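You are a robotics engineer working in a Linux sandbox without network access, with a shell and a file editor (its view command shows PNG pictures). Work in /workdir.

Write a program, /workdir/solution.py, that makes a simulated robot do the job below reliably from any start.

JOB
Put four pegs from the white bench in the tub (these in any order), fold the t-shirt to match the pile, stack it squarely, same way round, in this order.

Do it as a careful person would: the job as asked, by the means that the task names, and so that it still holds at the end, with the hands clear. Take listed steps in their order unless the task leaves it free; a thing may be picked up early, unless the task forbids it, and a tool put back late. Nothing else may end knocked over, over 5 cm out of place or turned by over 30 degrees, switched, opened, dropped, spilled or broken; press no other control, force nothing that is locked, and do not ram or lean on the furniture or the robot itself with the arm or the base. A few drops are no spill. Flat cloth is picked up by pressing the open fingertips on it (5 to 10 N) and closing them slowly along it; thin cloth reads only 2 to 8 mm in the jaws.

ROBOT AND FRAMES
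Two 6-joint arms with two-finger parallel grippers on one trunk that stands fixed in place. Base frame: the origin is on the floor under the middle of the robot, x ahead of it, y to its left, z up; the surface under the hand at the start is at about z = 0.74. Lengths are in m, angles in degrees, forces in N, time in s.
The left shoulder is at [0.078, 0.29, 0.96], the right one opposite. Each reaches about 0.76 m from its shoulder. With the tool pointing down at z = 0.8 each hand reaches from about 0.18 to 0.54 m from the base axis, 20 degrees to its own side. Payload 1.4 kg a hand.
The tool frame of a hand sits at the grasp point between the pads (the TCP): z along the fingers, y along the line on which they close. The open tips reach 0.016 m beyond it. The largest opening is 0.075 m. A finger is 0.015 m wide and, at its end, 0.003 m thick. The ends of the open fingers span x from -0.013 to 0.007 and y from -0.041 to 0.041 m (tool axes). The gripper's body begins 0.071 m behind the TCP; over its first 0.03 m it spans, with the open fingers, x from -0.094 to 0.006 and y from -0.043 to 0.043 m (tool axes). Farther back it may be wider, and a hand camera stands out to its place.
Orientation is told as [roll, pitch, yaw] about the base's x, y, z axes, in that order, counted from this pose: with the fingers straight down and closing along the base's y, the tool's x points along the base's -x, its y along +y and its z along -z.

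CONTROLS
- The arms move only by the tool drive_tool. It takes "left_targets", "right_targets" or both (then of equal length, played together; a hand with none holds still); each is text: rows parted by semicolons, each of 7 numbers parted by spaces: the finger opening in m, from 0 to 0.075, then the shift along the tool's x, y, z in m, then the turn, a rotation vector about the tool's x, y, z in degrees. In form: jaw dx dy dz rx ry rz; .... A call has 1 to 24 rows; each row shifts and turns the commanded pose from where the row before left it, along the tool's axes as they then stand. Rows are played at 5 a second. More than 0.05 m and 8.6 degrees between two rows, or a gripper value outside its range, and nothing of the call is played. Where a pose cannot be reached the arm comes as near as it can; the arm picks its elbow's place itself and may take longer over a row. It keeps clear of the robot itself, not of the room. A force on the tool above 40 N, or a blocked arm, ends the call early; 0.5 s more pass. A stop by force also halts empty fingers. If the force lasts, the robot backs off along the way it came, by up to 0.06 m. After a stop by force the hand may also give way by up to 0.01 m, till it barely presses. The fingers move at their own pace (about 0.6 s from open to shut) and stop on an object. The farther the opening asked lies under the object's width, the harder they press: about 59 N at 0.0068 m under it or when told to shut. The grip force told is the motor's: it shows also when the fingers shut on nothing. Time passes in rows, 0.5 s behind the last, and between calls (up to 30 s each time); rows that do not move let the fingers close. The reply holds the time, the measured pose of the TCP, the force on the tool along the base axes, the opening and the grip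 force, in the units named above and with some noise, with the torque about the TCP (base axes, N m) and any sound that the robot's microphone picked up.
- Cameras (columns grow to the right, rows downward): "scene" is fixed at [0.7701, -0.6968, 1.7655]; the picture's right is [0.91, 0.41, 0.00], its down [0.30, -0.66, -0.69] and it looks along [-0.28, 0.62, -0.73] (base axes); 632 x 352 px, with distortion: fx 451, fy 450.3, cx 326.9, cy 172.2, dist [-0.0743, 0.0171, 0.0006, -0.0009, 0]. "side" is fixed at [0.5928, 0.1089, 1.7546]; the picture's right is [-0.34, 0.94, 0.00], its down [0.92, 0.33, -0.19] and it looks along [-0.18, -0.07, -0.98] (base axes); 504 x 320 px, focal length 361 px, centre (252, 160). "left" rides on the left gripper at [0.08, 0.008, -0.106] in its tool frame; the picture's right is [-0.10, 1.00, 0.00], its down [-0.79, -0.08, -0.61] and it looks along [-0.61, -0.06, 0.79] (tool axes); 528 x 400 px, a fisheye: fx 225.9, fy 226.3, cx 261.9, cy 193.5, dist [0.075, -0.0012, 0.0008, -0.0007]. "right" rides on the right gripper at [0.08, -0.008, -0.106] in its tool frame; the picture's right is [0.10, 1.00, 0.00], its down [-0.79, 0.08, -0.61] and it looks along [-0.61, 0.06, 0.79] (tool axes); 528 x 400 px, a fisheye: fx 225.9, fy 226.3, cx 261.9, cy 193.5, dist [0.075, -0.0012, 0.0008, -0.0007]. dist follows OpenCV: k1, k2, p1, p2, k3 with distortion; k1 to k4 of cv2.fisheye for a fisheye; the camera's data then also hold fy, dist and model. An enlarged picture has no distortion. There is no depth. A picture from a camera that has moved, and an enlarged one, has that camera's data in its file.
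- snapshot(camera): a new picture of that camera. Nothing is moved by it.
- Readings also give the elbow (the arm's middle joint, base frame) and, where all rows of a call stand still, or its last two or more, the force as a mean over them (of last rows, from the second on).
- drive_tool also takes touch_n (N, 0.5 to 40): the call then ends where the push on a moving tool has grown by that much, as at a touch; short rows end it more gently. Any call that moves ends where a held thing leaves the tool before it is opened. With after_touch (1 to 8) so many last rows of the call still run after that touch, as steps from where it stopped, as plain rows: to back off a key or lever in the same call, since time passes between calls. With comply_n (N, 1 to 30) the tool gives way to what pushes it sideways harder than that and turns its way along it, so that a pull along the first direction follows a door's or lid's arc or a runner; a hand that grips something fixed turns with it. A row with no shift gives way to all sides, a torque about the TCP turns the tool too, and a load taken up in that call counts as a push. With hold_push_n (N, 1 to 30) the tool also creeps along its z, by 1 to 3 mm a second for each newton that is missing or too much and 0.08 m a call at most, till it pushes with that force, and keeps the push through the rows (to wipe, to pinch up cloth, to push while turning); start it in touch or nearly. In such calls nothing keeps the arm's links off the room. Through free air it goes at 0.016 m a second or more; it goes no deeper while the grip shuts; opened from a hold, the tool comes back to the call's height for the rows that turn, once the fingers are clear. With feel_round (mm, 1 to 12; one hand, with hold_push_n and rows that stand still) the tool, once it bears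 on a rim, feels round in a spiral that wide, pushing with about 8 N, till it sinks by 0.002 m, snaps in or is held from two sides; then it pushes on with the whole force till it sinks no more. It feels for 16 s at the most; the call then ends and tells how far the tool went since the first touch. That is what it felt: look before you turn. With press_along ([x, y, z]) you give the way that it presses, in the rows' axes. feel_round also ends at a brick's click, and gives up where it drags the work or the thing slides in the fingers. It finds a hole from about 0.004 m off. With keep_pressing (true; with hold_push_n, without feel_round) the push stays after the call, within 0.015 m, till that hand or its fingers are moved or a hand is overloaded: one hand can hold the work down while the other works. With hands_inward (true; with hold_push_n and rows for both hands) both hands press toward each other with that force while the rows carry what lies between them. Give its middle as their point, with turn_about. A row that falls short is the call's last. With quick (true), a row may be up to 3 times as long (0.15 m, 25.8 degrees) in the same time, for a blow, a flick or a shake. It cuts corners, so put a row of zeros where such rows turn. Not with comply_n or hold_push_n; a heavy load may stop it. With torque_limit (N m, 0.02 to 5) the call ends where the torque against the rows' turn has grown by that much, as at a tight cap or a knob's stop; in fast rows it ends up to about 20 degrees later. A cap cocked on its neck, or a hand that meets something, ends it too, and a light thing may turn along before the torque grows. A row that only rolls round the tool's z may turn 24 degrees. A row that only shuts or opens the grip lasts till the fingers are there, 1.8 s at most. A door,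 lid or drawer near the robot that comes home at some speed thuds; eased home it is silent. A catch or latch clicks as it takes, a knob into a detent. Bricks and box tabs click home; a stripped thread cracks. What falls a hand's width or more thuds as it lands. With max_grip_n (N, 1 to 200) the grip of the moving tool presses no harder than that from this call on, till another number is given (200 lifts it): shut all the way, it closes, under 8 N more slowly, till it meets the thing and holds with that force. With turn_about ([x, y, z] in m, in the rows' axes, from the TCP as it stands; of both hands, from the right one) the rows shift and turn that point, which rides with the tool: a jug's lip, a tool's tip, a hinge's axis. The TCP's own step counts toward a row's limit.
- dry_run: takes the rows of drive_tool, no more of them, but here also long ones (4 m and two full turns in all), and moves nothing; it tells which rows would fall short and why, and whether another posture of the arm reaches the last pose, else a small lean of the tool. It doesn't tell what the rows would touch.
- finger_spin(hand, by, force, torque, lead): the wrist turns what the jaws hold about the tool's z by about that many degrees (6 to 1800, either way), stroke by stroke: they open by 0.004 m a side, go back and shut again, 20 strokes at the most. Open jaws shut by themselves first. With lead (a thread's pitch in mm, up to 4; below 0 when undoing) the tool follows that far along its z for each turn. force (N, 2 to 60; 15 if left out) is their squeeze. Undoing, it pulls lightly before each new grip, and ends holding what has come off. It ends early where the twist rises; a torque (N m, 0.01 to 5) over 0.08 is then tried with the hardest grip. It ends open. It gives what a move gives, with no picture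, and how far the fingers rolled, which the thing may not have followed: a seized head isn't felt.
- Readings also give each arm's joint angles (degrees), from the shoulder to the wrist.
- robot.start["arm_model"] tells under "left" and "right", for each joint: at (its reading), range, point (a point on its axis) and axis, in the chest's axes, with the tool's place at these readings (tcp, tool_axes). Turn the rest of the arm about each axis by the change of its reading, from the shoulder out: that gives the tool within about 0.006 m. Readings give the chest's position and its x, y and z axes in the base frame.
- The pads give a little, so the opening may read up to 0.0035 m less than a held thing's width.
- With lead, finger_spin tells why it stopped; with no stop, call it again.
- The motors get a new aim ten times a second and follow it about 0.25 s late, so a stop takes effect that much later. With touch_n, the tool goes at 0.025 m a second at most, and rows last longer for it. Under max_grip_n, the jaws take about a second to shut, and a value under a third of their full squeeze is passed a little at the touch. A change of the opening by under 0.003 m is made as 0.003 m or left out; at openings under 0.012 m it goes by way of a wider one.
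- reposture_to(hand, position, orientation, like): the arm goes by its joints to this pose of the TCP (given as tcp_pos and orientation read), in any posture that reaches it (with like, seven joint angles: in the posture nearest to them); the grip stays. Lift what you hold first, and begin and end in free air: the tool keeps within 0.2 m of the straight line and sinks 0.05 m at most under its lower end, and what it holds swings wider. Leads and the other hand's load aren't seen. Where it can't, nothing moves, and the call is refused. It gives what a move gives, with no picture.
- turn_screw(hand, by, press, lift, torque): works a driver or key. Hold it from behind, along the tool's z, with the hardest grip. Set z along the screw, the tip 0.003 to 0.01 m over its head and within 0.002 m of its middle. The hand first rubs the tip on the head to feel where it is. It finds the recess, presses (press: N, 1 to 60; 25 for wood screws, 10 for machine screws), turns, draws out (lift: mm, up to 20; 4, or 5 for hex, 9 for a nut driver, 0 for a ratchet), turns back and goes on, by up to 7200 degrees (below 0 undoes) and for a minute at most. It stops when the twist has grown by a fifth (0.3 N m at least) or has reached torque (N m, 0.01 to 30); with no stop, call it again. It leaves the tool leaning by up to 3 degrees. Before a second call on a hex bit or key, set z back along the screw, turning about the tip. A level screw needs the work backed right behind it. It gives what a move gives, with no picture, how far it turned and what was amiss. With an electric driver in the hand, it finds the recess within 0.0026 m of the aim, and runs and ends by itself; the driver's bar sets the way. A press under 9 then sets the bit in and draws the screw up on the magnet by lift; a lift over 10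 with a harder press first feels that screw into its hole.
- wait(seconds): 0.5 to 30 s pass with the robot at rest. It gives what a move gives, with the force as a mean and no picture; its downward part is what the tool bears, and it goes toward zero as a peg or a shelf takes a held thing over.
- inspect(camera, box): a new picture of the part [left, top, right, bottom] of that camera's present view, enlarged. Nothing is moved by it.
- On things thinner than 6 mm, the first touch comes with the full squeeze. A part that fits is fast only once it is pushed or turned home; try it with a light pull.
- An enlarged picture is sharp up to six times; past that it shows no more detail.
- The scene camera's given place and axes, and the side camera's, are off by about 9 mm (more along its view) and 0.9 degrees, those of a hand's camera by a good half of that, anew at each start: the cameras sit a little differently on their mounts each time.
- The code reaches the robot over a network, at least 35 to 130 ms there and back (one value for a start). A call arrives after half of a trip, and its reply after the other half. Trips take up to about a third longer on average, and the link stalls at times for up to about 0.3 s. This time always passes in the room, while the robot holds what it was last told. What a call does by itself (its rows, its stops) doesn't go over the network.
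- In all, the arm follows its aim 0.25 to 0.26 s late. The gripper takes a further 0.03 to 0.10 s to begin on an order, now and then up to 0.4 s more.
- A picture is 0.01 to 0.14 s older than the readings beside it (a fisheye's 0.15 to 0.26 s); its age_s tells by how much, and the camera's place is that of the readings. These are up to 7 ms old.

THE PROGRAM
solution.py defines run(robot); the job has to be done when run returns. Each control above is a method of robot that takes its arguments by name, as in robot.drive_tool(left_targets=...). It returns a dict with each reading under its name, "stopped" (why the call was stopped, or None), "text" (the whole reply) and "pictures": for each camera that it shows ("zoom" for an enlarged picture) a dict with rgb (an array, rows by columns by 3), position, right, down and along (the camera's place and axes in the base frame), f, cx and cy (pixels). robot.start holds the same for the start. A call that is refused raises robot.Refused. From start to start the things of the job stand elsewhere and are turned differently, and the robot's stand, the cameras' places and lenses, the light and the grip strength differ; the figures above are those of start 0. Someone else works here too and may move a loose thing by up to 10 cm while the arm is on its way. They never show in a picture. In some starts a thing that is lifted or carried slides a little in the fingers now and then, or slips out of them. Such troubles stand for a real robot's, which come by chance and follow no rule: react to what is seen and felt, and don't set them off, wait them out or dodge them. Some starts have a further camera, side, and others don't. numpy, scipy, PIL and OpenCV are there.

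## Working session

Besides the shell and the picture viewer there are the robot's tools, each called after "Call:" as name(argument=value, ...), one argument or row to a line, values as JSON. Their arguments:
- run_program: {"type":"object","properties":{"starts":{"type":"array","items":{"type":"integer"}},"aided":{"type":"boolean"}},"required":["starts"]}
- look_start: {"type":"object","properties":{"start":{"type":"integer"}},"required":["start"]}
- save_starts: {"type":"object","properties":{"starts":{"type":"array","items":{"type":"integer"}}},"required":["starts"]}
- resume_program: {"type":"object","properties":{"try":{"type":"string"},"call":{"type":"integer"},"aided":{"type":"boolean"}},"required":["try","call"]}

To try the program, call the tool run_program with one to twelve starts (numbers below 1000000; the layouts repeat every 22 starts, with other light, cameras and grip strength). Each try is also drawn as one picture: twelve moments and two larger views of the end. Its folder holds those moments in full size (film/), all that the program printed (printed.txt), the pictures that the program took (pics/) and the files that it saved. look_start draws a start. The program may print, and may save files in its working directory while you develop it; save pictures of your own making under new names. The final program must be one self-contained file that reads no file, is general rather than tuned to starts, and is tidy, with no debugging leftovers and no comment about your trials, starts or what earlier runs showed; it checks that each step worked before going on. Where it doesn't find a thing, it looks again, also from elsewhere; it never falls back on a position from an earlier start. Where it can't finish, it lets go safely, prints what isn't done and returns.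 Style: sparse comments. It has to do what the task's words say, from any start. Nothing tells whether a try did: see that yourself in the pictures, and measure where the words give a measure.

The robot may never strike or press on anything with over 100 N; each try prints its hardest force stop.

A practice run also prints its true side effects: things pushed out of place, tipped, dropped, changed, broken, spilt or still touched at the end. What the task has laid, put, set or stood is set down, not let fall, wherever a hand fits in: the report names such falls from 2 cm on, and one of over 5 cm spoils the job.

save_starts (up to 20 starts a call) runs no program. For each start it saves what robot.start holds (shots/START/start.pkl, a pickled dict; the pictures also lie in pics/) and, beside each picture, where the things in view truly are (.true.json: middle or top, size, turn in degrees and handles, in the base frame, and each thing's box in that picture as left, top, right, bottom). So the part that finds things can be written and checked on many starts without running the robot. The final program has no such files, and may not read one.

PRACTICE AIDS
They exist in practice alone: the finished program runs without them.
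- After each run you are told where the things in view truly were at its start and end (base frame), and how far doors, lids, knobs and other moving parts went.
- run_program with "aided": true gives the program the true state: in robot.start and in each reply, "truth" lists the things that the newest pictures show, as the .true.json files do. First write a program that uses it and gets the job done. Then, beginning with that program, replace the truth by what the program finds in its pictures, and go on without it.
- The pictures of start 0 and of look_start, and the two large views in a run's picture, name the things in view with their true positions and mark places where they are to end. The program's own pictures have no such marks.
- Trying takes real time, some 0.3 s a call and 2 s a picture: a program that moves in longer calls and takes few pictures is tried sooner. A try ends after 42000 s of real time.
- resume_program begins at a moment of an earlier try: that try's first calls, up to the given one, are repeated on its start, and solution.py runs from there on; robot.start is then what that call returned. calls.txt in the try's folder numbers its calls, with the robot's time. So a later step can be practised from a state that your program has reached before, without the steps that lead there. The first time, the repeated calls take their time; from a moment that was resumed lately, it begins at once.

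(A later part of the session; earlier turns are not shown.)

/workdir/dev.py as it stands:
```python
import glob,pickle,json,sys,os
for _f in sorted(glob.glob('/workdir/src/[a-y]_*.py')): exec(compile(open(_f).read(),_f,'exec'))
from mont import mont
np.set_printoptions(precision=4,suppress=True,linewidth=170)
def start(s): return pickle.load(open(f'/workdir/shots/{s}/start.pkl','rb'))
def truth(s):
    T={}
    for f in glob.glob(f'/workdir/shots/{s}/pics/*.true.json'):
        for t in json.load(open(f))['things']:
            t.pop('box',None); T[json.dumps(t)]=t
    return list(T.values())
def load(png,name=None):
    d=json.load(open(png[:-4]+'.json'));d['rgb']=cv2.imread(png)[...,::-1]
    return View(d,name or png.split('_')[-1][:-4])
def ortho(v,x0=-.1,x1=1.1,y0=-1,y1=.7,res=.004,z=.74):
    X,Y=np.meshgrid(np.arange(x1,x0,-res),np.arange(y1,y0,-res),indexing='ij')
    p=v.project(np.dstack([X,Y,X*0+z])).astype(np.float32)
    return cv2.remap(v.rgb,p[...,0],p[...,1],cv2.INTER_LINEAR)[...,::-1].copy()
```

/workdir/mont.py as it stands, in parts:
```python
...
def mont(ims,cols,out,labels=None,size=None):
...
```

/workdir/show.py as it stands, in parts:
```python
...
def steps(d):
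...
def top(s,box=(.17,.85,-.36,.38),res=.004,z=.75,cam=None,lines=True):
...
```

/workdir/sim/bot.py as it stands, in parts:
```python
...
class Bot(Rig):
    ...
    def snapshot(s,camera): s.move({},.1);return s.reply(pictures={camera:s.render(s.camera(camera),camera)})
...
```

View /workdir/v/a1.png

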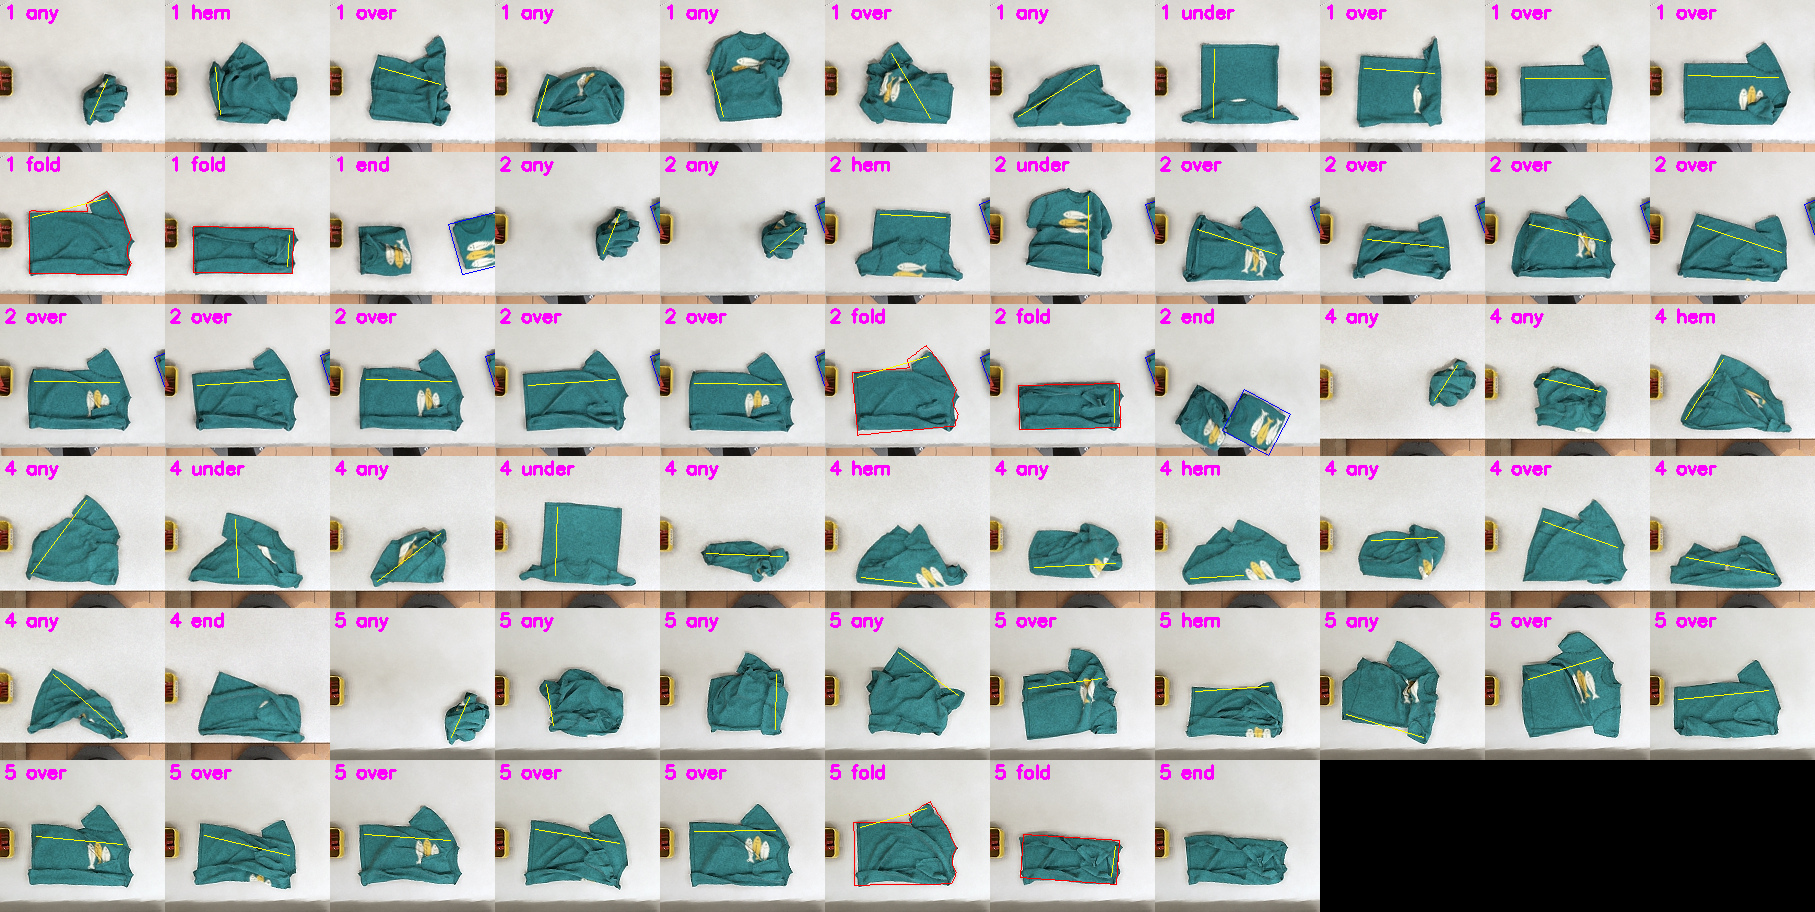

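View /workdir/v/a2.png

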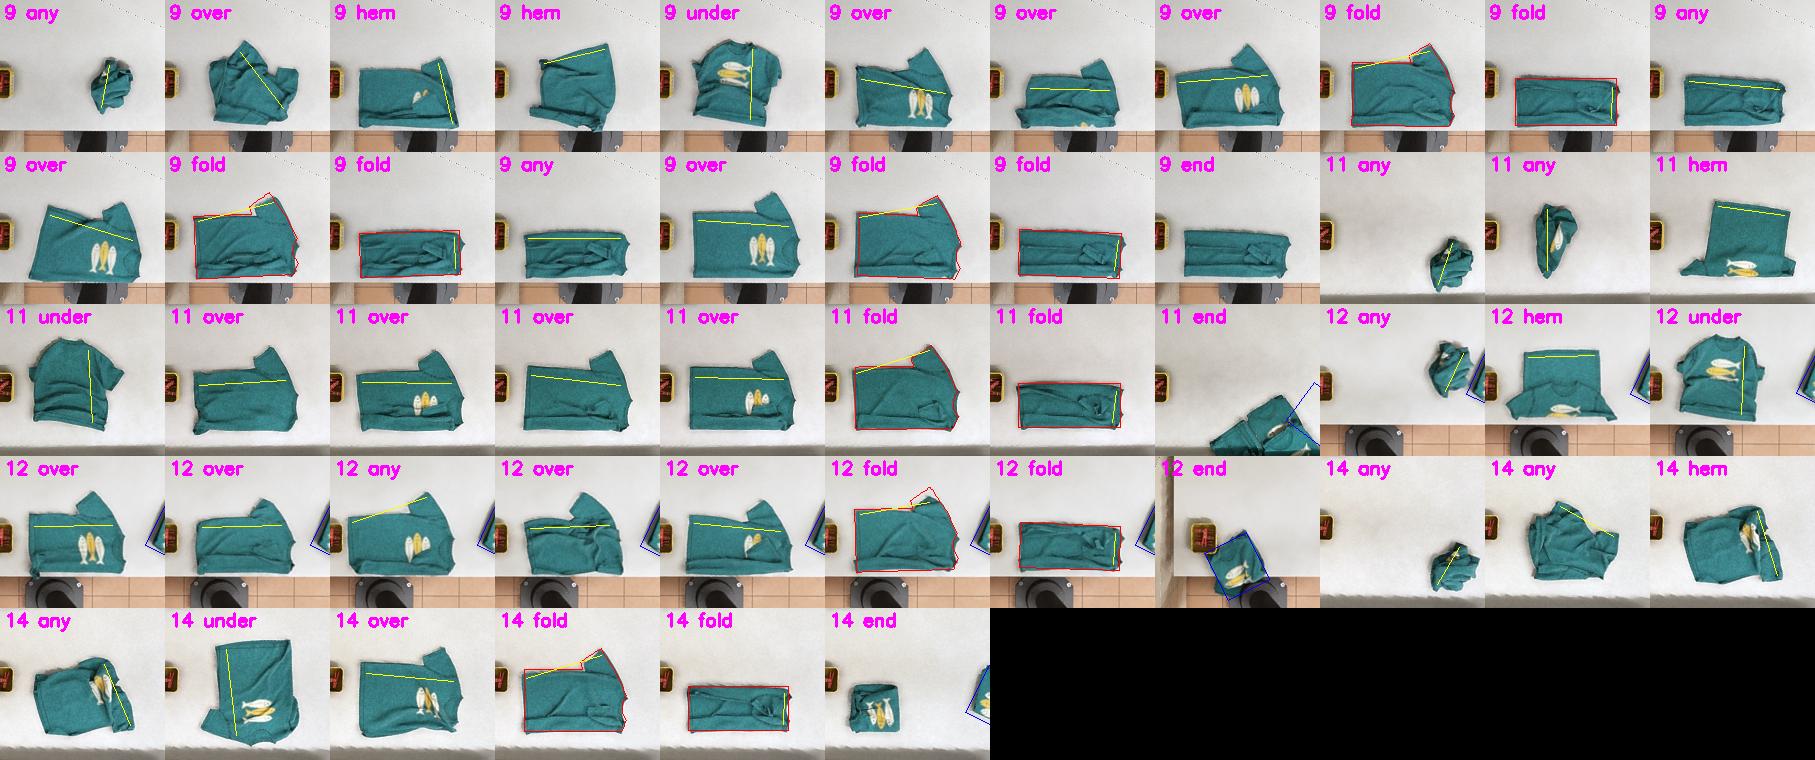

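View /workdir/v/a3.png

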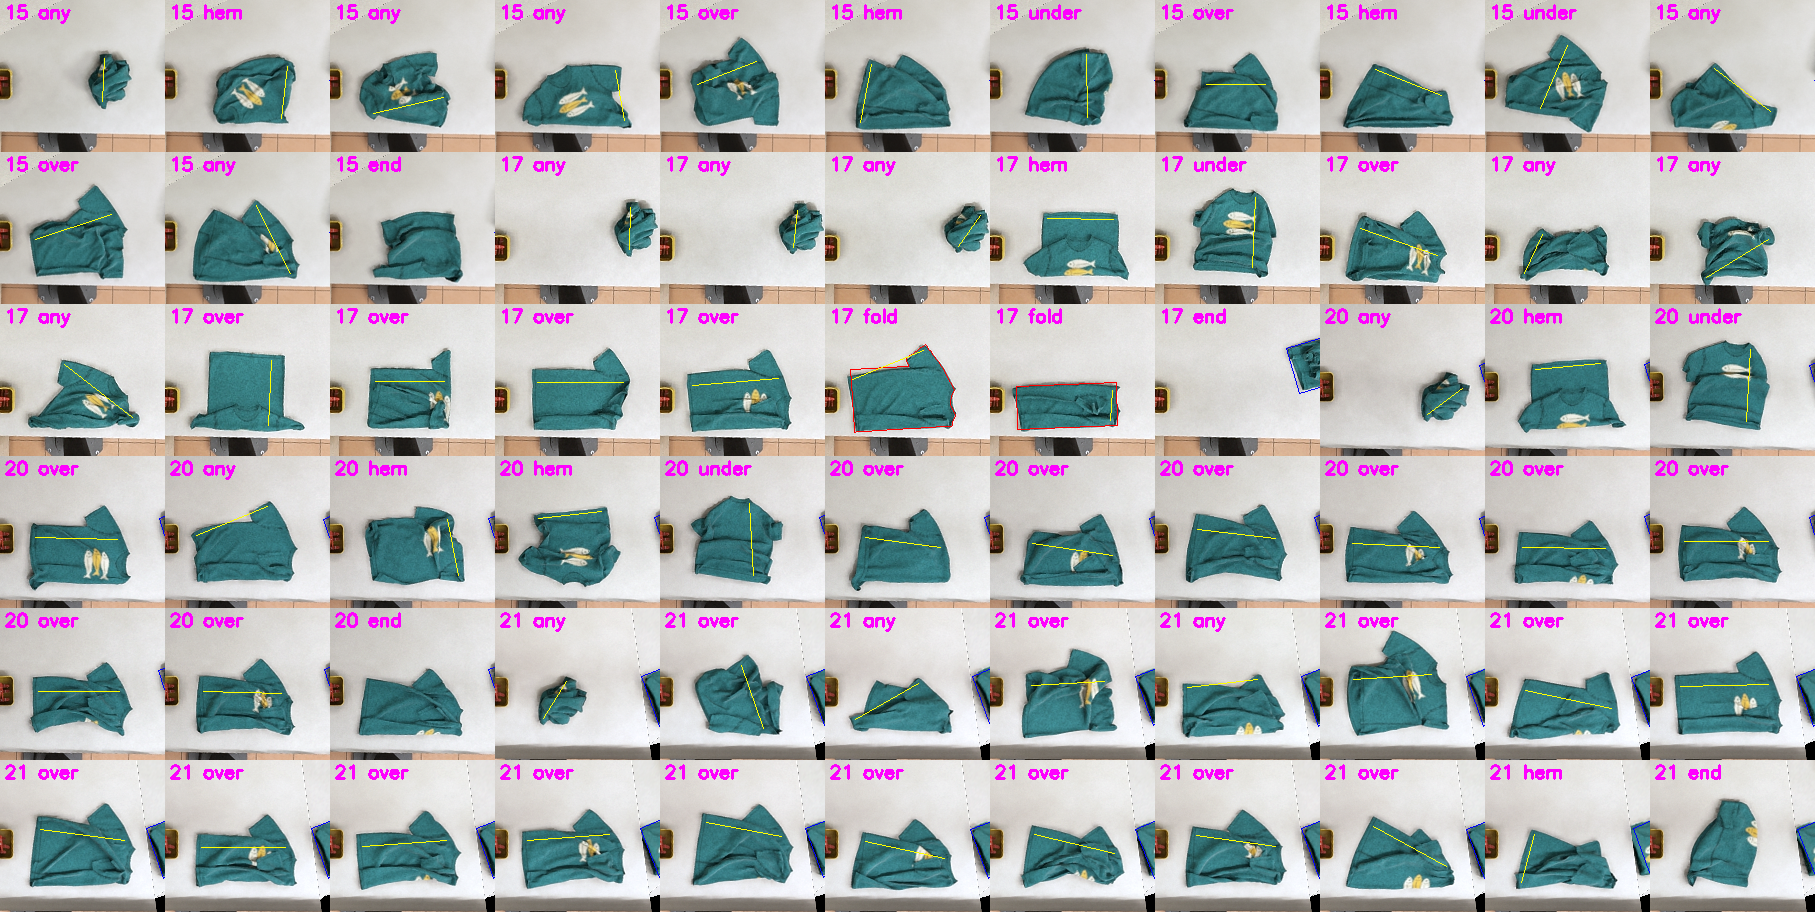

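```bash
cd /workdir; export OPENBLAS_NUM_THREADS=1; cat > tmp/v2.py <<'E'
exec(open('show.py').read().split("if __name__")[0])
ims=[];L=[]
for n in (1,2,11,12,14,17):
    S=[s for s in steps('runs/017_start%d'%n) if 'pile' in s and s['label'] in('draw','turn','carry','end')]
    for s in (S[:2] if n in(1,14) else S[:4]):
        ims.append(top(s,(.17,.75,-.75,.32),.0028,.77));L.append('%d %s %d'%(n,s['label'],s['n']))
mont(ims,4,'v/a.png',L)
E
python3 - < tmp/v2.py
```

```text
(no output)
```

View /workdir/v/a.png

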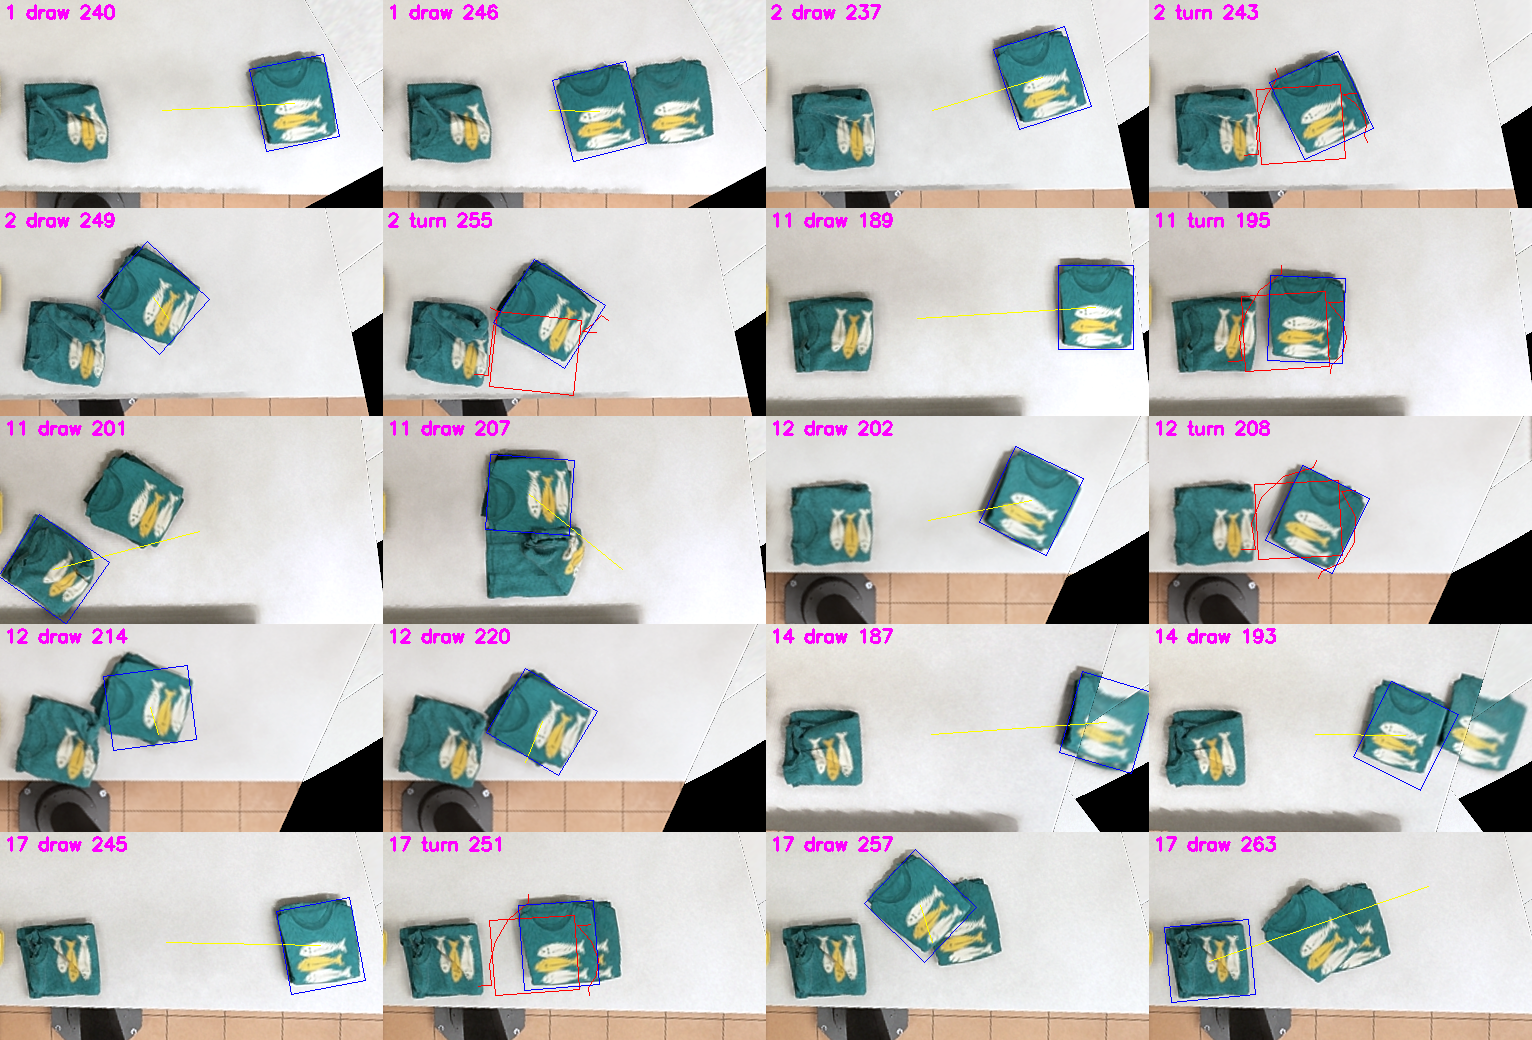

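```bash
cd /workdir; export OPENBLAS_NUM_THREADS=1
for s in 5 9; do echo == $s; grep -v "stretch\|choice\|side \|truth\|seen" runs/017_start$s/log.txt | tail -n 32 | cut -c1-200; done; echo; grep -v "stretch\|choice\|truth\|seen" runs/017_start14/log.txt | head -70 | tail -40 | cut -c1-200; cat tmp/v1.py; ls runs/017_start14 runs/017_start14/pics | head -30
```

```text
== 5
[104 137s 392] tub plan 2.2283 [0.48 0.38] -180.0 [ 0.006 -0.014 -1.   ]
[106 140s 398] tub moved? 0.0
[107 145s 408] tub gripped [0.307 0.158 0.77 ] 0.0026 [-1.   0.2  0.6]
[114 153s 437] pegs []
[116 161s 545] pinched [[0.2618, -0.1702, 0.7531], [0.4565, -0.2445, 0.7451]] [0.004, 0.0026] [9.0, 8.7]
[128 182s 947] pinched [[0.5183, 0.1496, 0.7462], [0.3158, 0.1252, 0.7462]] [0.0026, 0.0037] [7.8, 8.5]
[141 203s 1363] pinched [[0.302, -0.1462, 0.7504], [0.5648, -0.1459, 0.7423]] [0.0037, 0.0029] [9.0, 5.1]
[152 231s 2138] pinched [[0.6623, 0.047, 0.7498], [0.461, -0.2285, 0.7401]] [0.0042, 0.0033] [6.1, 7.1]
[163 249s 2515] pinched [[0.4901, 0.217, 0.7441], [0.5351, -0.125, 0.7423]] [0.0046, 0.0051] [6.8, 7.5]
[174 266s 2958] pinched [[0.4847, 0.2006, 0.743], [0.5091, -0.1347, 0.7408]] [0.0024, 0.0035] [7.4, 7.4]
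[185 284s 3280] pinched [[0.37, 0.2645, 0.7425], [0.2639, -0.0875, 0.7417]] [0.0031, 0.0029] [8.0, 9.4]
[196 303s 3695] pinched [[0.5267, 0.1914, 0.744], [0.6342, -0.1472, 0.7418]] [0.0044, 0.0035] [7.7, 6.8]
[207 319s 3952] pinched [[0.4376, 0.2549, 0.7429], [0.4827, -0.1594, 0.7407]] [0.0037, 0.0026] [7.3, 7.4]
[216 335s 4183] pinched [[0.5072, 0.2217, 0.743], [0.472, -0.1782, 0.7406]] [0.0033, 0.0022] [6.3, 6.8]
[225 350s 4519] pinched [[0.5152, 0.2082, 0.743], [0.4224, -0.1883, 0.7403]] [0.0035, 0.0018] [7.4, 8.0]
[233 360s 4865] crease [-0.032 -0.007] 0.0155
[234 366s 4928] pinched [[0.5207, 0.231, 0.7429], [0.4906, -0.1682, 0.7404]] [0.0042, 0.0029] [7.0, 6.7]
[242 376s 5133] crease [-0.001 -0.07 ] 0.0134
[243 381s 5203] pinched [[0.5402, 0.2036, 0.7435], [0.4763, -0.1872, 0.7402]] [0.0042, 0.0026] [6.9, 6.6]
[251 391s 5444] crease [-0.006  0.003] 0.005
[252 396s 5512] pinched [[0.5296, 0.2322, 0.7432], [0.5385, -0.1488, 0.7409]] [0.004, 0.0026] [6.7, 5.9]
[260 406s 5743] crease [-0.018 -0.005] 0.0179
[260 406s 5743] either [1.4402]
[261 412s 5802] pinched [[0.5552, 0.2213, 0.7435], [0.6454, -0.0767, 0.7433]] [0.0024, 0.0026] [6.3, 6.6]
[267 418s 5913] strip [0.404 0.019] 86.0 [0.217 0.098] 0.0242 0.9728
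[267 418s 5914] either [3.6376, 5.2332]
[267 418s 5914] swing 0.0
[268 423s 5943]   > left hand out of reach, approached as far as the arm can: row 17 (row 17: the arm would meet the robot's body; short by 0.004 m and 0.0 degrees)
[268 423s 5943] FAIL a movement was stopped (out of reach)
[269 425s 5999]   > left hand out of reach, approached as far as the arm can: row 5 (row 5: the arm would meet the robot's body; short by 0.026 m and 0.0 degrees)
[269 425s 5999] swing 0.0
[276 429s 6039] END 16 loose False 
== 9
[175 258s 3275] crease [-0.042  0.004] 0.0041
[176 264s 3449] pinched [[0.4774, 0.2749, 0.7392], [0.5126, -0.1303, 0.7389]] [0.0037, 0.003] [5.1, 5.2]
[184 274s 3666] crease [ 0.002 -0.001] 0.0034
[184 274s 3666] either [1.2223]
[185 279s 3720] pinched [[0.5482, 0.2263, 0.7394], [0.6315, -0.112, 0.7408]] [0.0027, 0.0032] [5.3, 5.7]
[191 286s 3830] strip [0.39  0.016] 90.0 [0.227 0.105] 0.0121 0.9768
[191 286s 3830] either [8.813, 3.962]
[193 292s 3860]   > right hand out of reach, approached as far as the arm can: row 7 (row 7: the arm would meet the robot's body; short by 0.004 m and 1.0 degrees)
[193 292s 3860] FAIL a movement was stopped (out of reach)
[194 299s 3981]   > right hand out of reach, approached as far as the arm can: row 5 (row 5: the arm would meet the robot's body; short by 0.026 m and 0.0 degrees)
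[202 309s 4119] pinched [[0.4938, 0.203, 0.7414], [0.4515, -0.2092, 0.7391]] [0.0033, 0.0029] [6.0, 7.9]
[213 327s 4503] pinched [[0.5664, 0.155, 0.7403], [0.4521, -0.2237, 0.7391]] [0.0027, 0.0024] [6.4, 5.5]
[221 343s 4950] crease [-0.003 -0.002] 0.0045
[221 343s 4950] either [1.0587]
[222 348s 5011] pinched [[0.5438, 0.2355, 0.7393], [0.6314, -0.1117, 0.741]] [0.0039, 0.0032] [4.9, 5.2]
[228 355s 5138] strip [0.391 0.02 ] 92.0 [0.226 0.1  ] 0.0159 0.9724
[228 355s 5138] either [6.5427, 4.1386]
[229 358s 5146]   > the left wrist leant on something, up to 9 N
[229 358s 5146]   > stopped in row 12 (right hand): the force on the tool passed its limit at 62 N (the readings are from after the stop) (hand on the robot's body); the 
[229 358s 5146] FAIL a movement was stopped (stopped in row 12 (right hand): the force on the tool passed its limit at 62 N (the readings are from after the stop) (hand on the robot's body); the comma
[232 365s 5225]   > left hand out of reach, approached as far as the arm can: row 7 (row 7: joint 4 at its end (1 is at the shoulder); short by 0.005 m and 1.0 degrees)
[239 372s 5333] pinched [[0.4666, 0.2336, 0.741], [0.466, -0.1867, 0.7391]] [0.0048, 0.0034] [6.6, 6.4]
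[249 390s 5683] pinched [[0.5431, 0.2111, 0.7393], [0.5134, -0.2051, 0.7384]] [0.004, 0.0032] [6.0, 5.8]
[257 401s 5903] crease [ 0.006 -0.007] 0.0051
[257 401s 5903] either [1.1736]
[258 406s 5951] pinched [[0.5637, 0.2307, 0.7396], [0.6306, -0.1223, 0.7411]] [0.0037, 0.003] [6.3, 5.5]
[264 413s 6069] strip [0.391 0.021] 88.0 [0.229 0.101] 0.0153 0.9752
[264 413s 6069] either [9.7435, 8.708]
[265 416s 6078]   > stopped in row 11 (right hand): the force on the tool passed its limit at 64 N (the readings are from after the stop) (hand on the robot's body); the 
[265 416s 6078] FAIL a movement was stopped (stopped in row 11 (right hand): the force on the tool passed its limit at 64 N (the readings are from after the stop) (hand on the robot's body); the comma
[268 423s 6096]   > left hand out of reach, approached as far as the arm can: row 7 (row 7: joint 4 at its end (1 is at the shoulder); short by 0.007 m and 1.0 degrees)
[274 424s 6106] END 18 loose False 

[100 140s 377] peg left [0.45  0.125] 0.5297 []
[101 144s 386] gripped [0.45  0.124 0.746] 0.0139 [ 0.9 -1.3  0.2]
[103 146s 394] tub moved? 0.0
[104 148s 400] lowered [0.534 0.392 0.77 ] 0.0139 [-0.1  0.   1.6]
[110 153s 416] pegs []
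[110 153s 417] side 1 False False [[0.2602, -0.1734], [0.4502, -0.3296]] 0.246
[110 153s 417] side -1 False False [[0.4034, -0.2964], [0.2443, -0.1542]] 0.2133
[110 153s 417] side -1 False False [[0.4165, -0.2148], [0.2614, -0.3343]] 0.1958
[111 159s 522] pinched [[0.267, -0.1471, 0.7477], [0.4491, -0.2442, 0.7405]] [0.0038, 0.0017] [8.2, 5.2]
[117 170s 806]   > left hand out of reach, approached as far as the arm can: row 18 (row 18: the arm would meet the robot's body; short by 0.006 m and 1.0 degrees)
[124 175s 857] side -1 False True [[0.371, -0.1883], [0.3395, 0.1506]] 0.3403
[124 175s 857] side 1 False True [[0.2967, -0.0687], [0.5232, -0.2113]] 0.2677
[124 175s 857] side -1 False False [[0.5091, -0.1786], [0.3039, -0.1041]] 0.2184
[124 175s 857] side -1 False False [[0.614, 0.073], [0.3783, -0.1925]] 0.355
[124 175s 857] side 1 False False [[0.6053, -0.0391], [0.4682, 0.196]] 0.2721
[124 175s 857] side -1 False True [[0.2922, 0.0788], [0.5678, 0.1553]] 0.286
[124 175s 857] side 1 False True [[0.351, 0.154], [0.3583, -0.1731]] 0.3271
[125 181s 923] pinched [[0.6372, 0.0448, 0.7459], [0.493, -0.205, 0.7396]] [0.0026, 0.0029] [5.2, 5.4]
[136 195s 1167] side 1 False True [[0.2861, -0.1663], [0.6267, -0.0861]] 0.3499
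[136 195s 1167] side -1 False False [[0.6268, -0.0694], [0.2893, -0.1269]] 0.3423
[136 195s 1167] side -1 False False [[0.4784, 0.2296], [0.5684, -0.1409]] 0.3812
[136 195s 1167] side 1 False False [[0.5514, 0.1704], [0.2836, 0.1469]] 0.2689
[136 195s 1167] side -1 False True [[0.28, 0.1124], [0.5547, 0.1967]] 0.2874
[136 195s 1167] side 1 False True [[0.3448, 0.1931], [0.3242, -0.2152]] 0.4088
[137 201s 1233] pinched [[0.3111, -0.208, 0.7487], [0.6091, -0.1048, 0.7445]] [0.0012, 0.0043] [6.6, 5.6]
[137 201s 1233] FAIL the fingers missed the cloth
[143 207s 1359] side -1 True True [[0.3419, -0.2252], [0.4808, 0.2294]] 0.4753
[143 207s 1359] side 1 False True [[0.2982, -0.1791], [0.6273, -0.0847]] 0.3424
[143 207s 1359] side -1 False False [[0.4758, 0.2297], [0.5719, -0.1378]] 0.3799
[143 207s 1359] side 1 False False [[0.5482, 0.1692], [0.2867, 0.1524]] 0.262
[143 207s 1359] side -1 False True [[0.2811, 0.1148], [0.5524, 0.1973]] 0.2836
[143 207s 1359] side 1 False True [[0.3448, 0.1961], [0.3266, -0.227]] 0.4235
[144 214s 1470] pinched [[0.3211, -0.2212, 0.7486], [0.6083, -0.0949, 0.744]] [0.0031, 0.0031] [8.2, 7.1]
[155 229s 1869] side -1 False False [[0.7072, -0.13], [0.266, -0.1513]] 0.4418
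[155 229s 1869] side 1 False False [[0.6501, -0.1911], [0.6436, 0.148]] 0.3392
[155 229s 1869] side -1 False False [[0.6227, 0.1454], [0.6739, -0.1885]] 0.3378
[155 229s 1869] side 1 True False [[0.6885, 0.1041], [0.2537, 0.0544]] 0.4376
[156 234s 1942] pinched [[0.6764, 0.1027, 0.7455], [0.2686, 0.0527, 0.7426]] [0.0036, 0.0038] [6.9, 9.5]
[164 246s 2197] side -1 False True [[0.3535, -0.1974], [0.4029, 0.2475]] 0.4476
[164 246s 2197] side 1 False True [[0.3046, -0.1242], [0.5866, -0.1812]] 0.2877
import sys
__name__='x';exec(open('/workdir/show.py').read())
S=steps('runs/016_start15');print([(i,s['label']) for i,s in enumerate(S)])
ims=[];L=[]
for i in (4,5,6,7,8,9):
    s=S[i]
    if s['label']=='hang':
        v=s['sights'][0];ims.append(cv2.resize(v.rgb[:300,130:460,::-1],(440,400),interpolation=cv2.INTER_CUBIC))
    else: ims.append(cv2.resize(top(s,(.2,.8,-.3,.36),.0015,lines=False),(440,400)))
    L.append('%d %s'%(i,s['label']))
mont(ims,3,'/workdir/v/a.png',L)
runs/017_start14:
calls.txt
film
film.png
log.txt
pics
printed.txt
rec.pkl
solution.py
state.pkl
steps.pkl

runs/017_start14/pics:
000_left.json
000_left.png
000_right.json
000_right.png
000_scene.json
000_scene.png
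000_side.json
000_side.png
002_side.json
002_side.png
003_scene.json
003_scene.png
004_left.json
004_left.png
005_right.json
005_right.png
007_left.json
```

```bash
cd /workdir; export OPENBLAS_NUM_THREADS=1; cat > tmp/v3.py <<'E'
exec(open('show.py').read().split("if __name__")[0])
ims=[];L=[]
for n in (1,2,11,12,14,17):
    S=[s for s in steps('runs/017_start%d'%n) if 'pile' in s]
    i=[s['label'] for s in S].index('draw')
    print(n,[(v.name,v.rgb.shape) for v in S[i]['sights']],S[i]['n'],S[i-1]['n'],S[i-2]['n'])
    a=top(S[i-1],(.26,.58,-.25,.3),.0012,.76,'side');b=top(S[i],(.26,.58,-.02,.3),.0012,.77,'side',False);c=top(S[i],(.26,.58,-.02,.3),.0012,.77,'scene',False)
    ims.append(np.hstack([a,b,c]));L.append('%d'%n)
mont(ims,2,'v/a.png',L)
E
python3 - < tmp/v3.py
```

```text
1 [('side', (320, 504, 3)), ('scene', (352, 632, 3)), ('left', (400, 528, 3)), ('right', (400, 528, 3))] 240 232 225
2 [('side', (320, 504, 3)), ('scene', (352, 632, 3)), ('left', (400, 528, 3)), ('right', (400, 528, 3))] 237 229 222
11 [('side', (320, 504, 3)), ('scene', (352, 632, 3)), ('left', (400, 528, 3)), ('right', (400, 528, 3))] 189 181 174
12 [('side', (320, 504, 3)), ('scene', (352, 632, 3)), ('left', (400, 528, 3)), ('right', (400, 528, 3))] 202 195 189
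14 [('side', (320, 504, 3)), ('scene', (352, 632, 3)), ('left', (400, 528, 3)), ('right', (400, 528, 3))] 187 180 173
17 [('side', (320, 504, 3)), ('scene', (352, 632, 3)), ('left', (400, 528, 3)), ('right', (400, 528, 3))] 245 237 230
```

View /workdir/v/a.png

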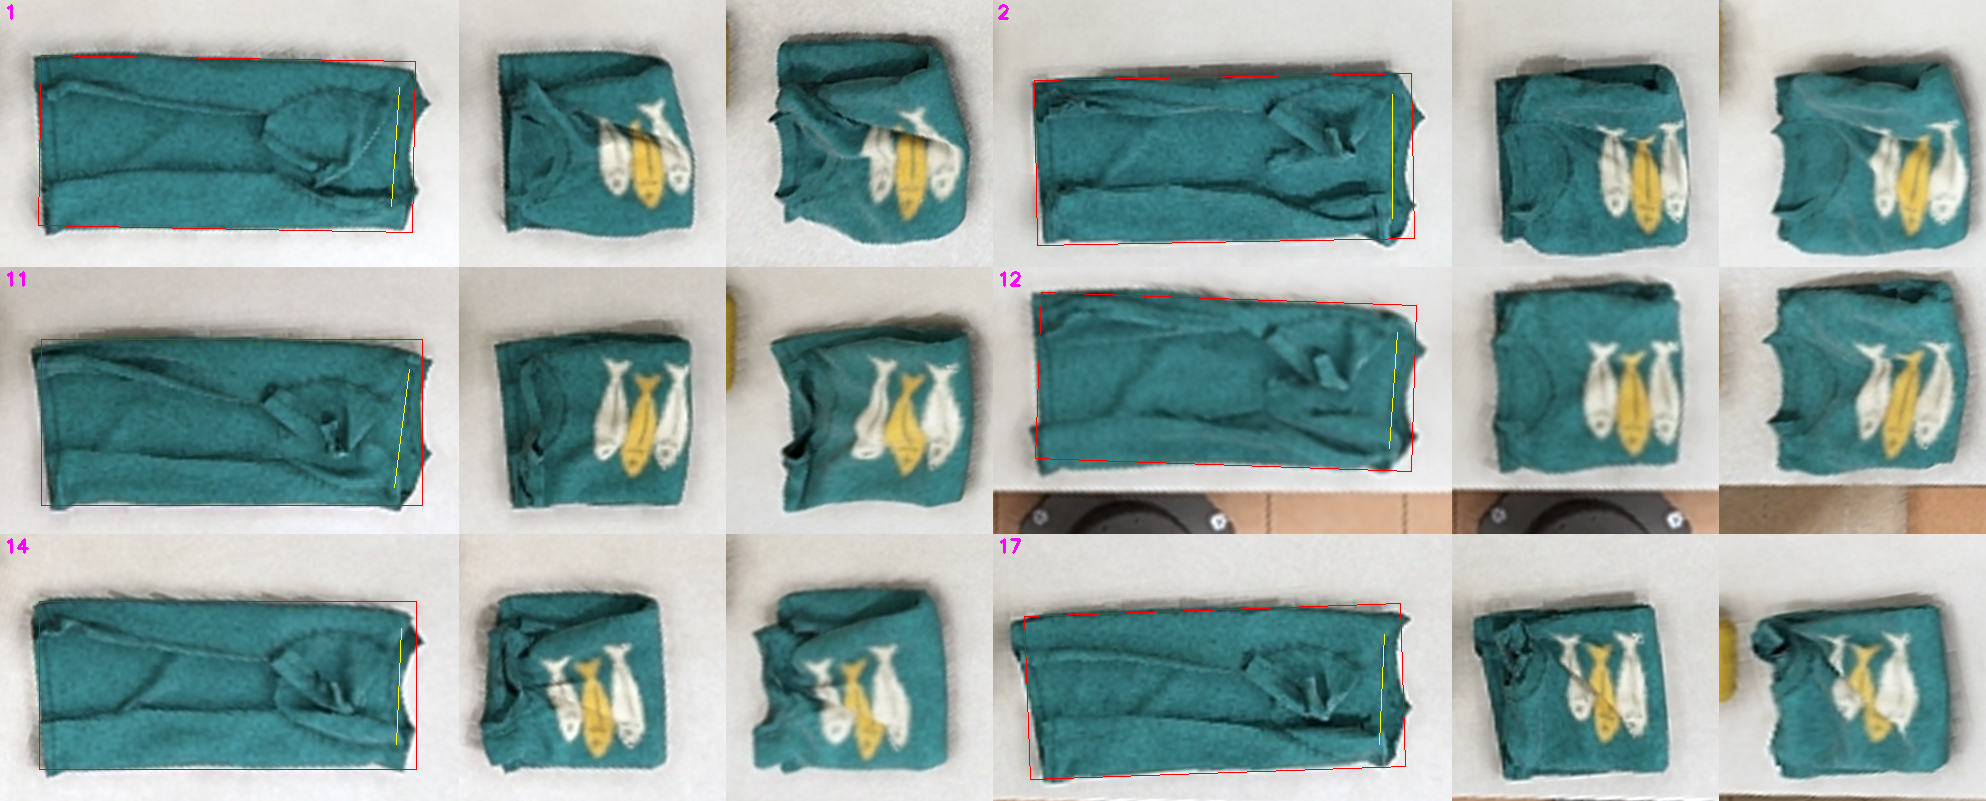

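```bash
cd /workdir; cp solution.py old/dev_017.py; cp -r src old/src_017; cat > solution.py <<'E'
import time
def run(robot):
    print(time.time(), sorted(robot.start), list(robot.start.get('pictures',{})))
    r=robot.snapshot(camera='scene'); print(sorted(r))
E
sed -n '38,42p;170,190p' runs/017_start14/calls.txt | cut -c1-150; grep -n "^\[4[0-2] " runs/017_start14/log.txt runs/017_start12/log.txt | cut -c1-100
```

```text
38 53.5 s drive_tool
39 55.7 s drive_tool
40 58.1 s drive_tool
41 58.2 s snapshot
42 58.3 s snapshot
170 261.4 s snapshot
171 261.5 s snapshot
172 261.6 s snapshot
173 261.7 s snapshot
174 266.9 s drive_tool
175 275.1 s drive_tool
176 278.2 s drive_tool
177 278.3 s snapshot
178 278.4 s snapshot
179 278.5 s snapshot
180 278.6 s snapshot
181 284.9 s drive_tool
182 288.9 s drive_tool
183 292.4 s drive_tool
184 292.5 s snapshot
185 292.6 s snapshot
186 292.7 s snapshot
187 292.8 s snapshot
188 297.9 s drive_tool
189 302.9 s drive_tool
190 303.0 s snapshot
```

Call:
resume_program(
  try="017_start14",
  call=40,
)

```text
start 14: the program ran to its end; ended at 58 s after 1 calls; force stops 0; side effects: none; picture: runs/018_start14/film.png
truly, at the start (base frame, m): peg middle [0.448, 0.075, 0.748], turned 168.0 degrees; peg tub top [0.644, -0.01, 0.744], turned 59.0 degrees; peg middle [0.385, 0.321, 0.748], turned 37.0 degrees; peg middle [0.732, 0.386, 0.748], turned 105.0 degrees; peg middle [0.264, 0.263, 0.748], turned 12.0 degrees; teal t-shirt middle [0.352, -0.22, 0.77], its own corners (two of the hem, then the upper outer ends) [[0.271, -0.214, 0.742], [0.346, -0.25, 0.745], [0.356, -0.306, 0.741], [0.28, -0.142, 0.741]], the middle of its top edge [0.453, -0.225, 0.749], 18% lying open
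truly, at the end (base frame, m): peg middle [0.448, 0.075, 0.748], turned 168.0 degrees; peg tub top [0.535, 0.385, 0.744], turned 91.0 degrees; peg middle [0.385, 0.321, 0.748], turned 37.0 degrees; peg middle [0.732, 0.386, 0.748], turned 105.0 degrees; peg middle [0.264, 0.263, 0.748], turned 12.0 degrees; teal t-shirt middle [0.352, -0.22, 0.77], its own corners (two of the hem, then the upper outer ends) [[0.271, -0.214, 0.742], [0.346, -0.25, 0.745], [0.356, -0.306, 0.741], [0.28, -0.142, 0.741]], the middle of its top edge [0.453, -0.225, 0.749], 18% lying open
1798756444.9209638 ['arm_model', 'chest axes', 'chest position', "left joints allow a turn about the tool's z of", 'left_contact_force', 'left_elbow', 'left_grasp_force', 'left_gripper_width', 'left_joint angles', 'left_orientation', 'left_tcp_pos', 'left_wrist_torque', 'pictures', 'right_contact_force', 'right_elbow', 'right_grasp_force', 'right_gripper_width', 'right_joint angles', 'right_orientation', 'right_tcp_pos', 'right_wrist_torque', 'stopped', 'text', 'time_s'] []
['pictures', 'stopped', 'taken', 'text']
```

Call:
resume_program(
  try="017_start12",
  call=40,
)

```text
start 12: the program ran to its end; ended at 59 s after 1 calls; force stops 0; side effects: none; picture: runs/019_start12/film.png
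truly, at the start (base frame, m): peg middle [0.451, 0.417, 0.748], turned 14.0 degrees; peg tub top [0.674, 0.404, 0.744], turned -63.0 degrees; peg middle [0.368, -0.01, 0.748], turned -106.0 degrees; peg middle [0.518, 0.046, 0.748], turned 26.0 degrees; peg middle [0.46, 0.266, 0.748], turned 150.0 degrees; teal t-shirt middle [0.558, -0.203, 0.77], its own corners (two of the hem, then the upper outer ends) [[0.486, -0.237, 0.742], [0.568, -0.232, 0.745], [0.604, -0.276, 0.741], [0.458, -0.17, 0.741]], the middle of its top edge [0.65, -0.158, 0.749], 18% lying open
truly, at the end (base frame, m): peg middle [0.451, 0.417, 0.748], turned 14.0 degrees; peg tub top [0.412, 0.152, 0.744], turned -90.0 degrees; peg middle [0.368, -0.01, 0.748], turned -106.0 degrees; peg middle [0.518, 0.046, 0.748], turned 26.0 degrees; peg middle [0.46, 0.266, 0.748], turned 150.0 degrees; teal t-shirt middle [0.558, -0.203, 0.77], its own corners (two of the hem, then the upper outer ends) [[0.486, -0.237, 0.742], [0.568, -0.232, 0.745], [0.604, -0.276, 0.741], [0.458, -0.17, 0.741]], the middle of its top edge [0.65, -0.158, 0.749], 18% lying open
1798756623.8265052 ['arm_model', 'chest axes', 'chest position', "left joints allow a turn about the tool's z of", 'left_contact_force', 'left_elbow', 'left_grasp_force', 'left_gripper_width', 'left_joint angles', 'left_orientation', 'left_tcp_pos', 'left_wrist_torque', 'pictures', 'right_contact_force', 'right_elbow', 'right_grasp_force', 'right_gripper_width', 'right_joint angles', 'right_orientation', 'right_tcp_pos', 'right_wrist_torque', 'stopped', 'text', 'time_s'] []
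['pictures', 'stopped', 'taken', 'text']
```

```bash
ls /workdir/runs | tail -4
```

```text
017_start5
017_start9
018_start14
019_start12
```

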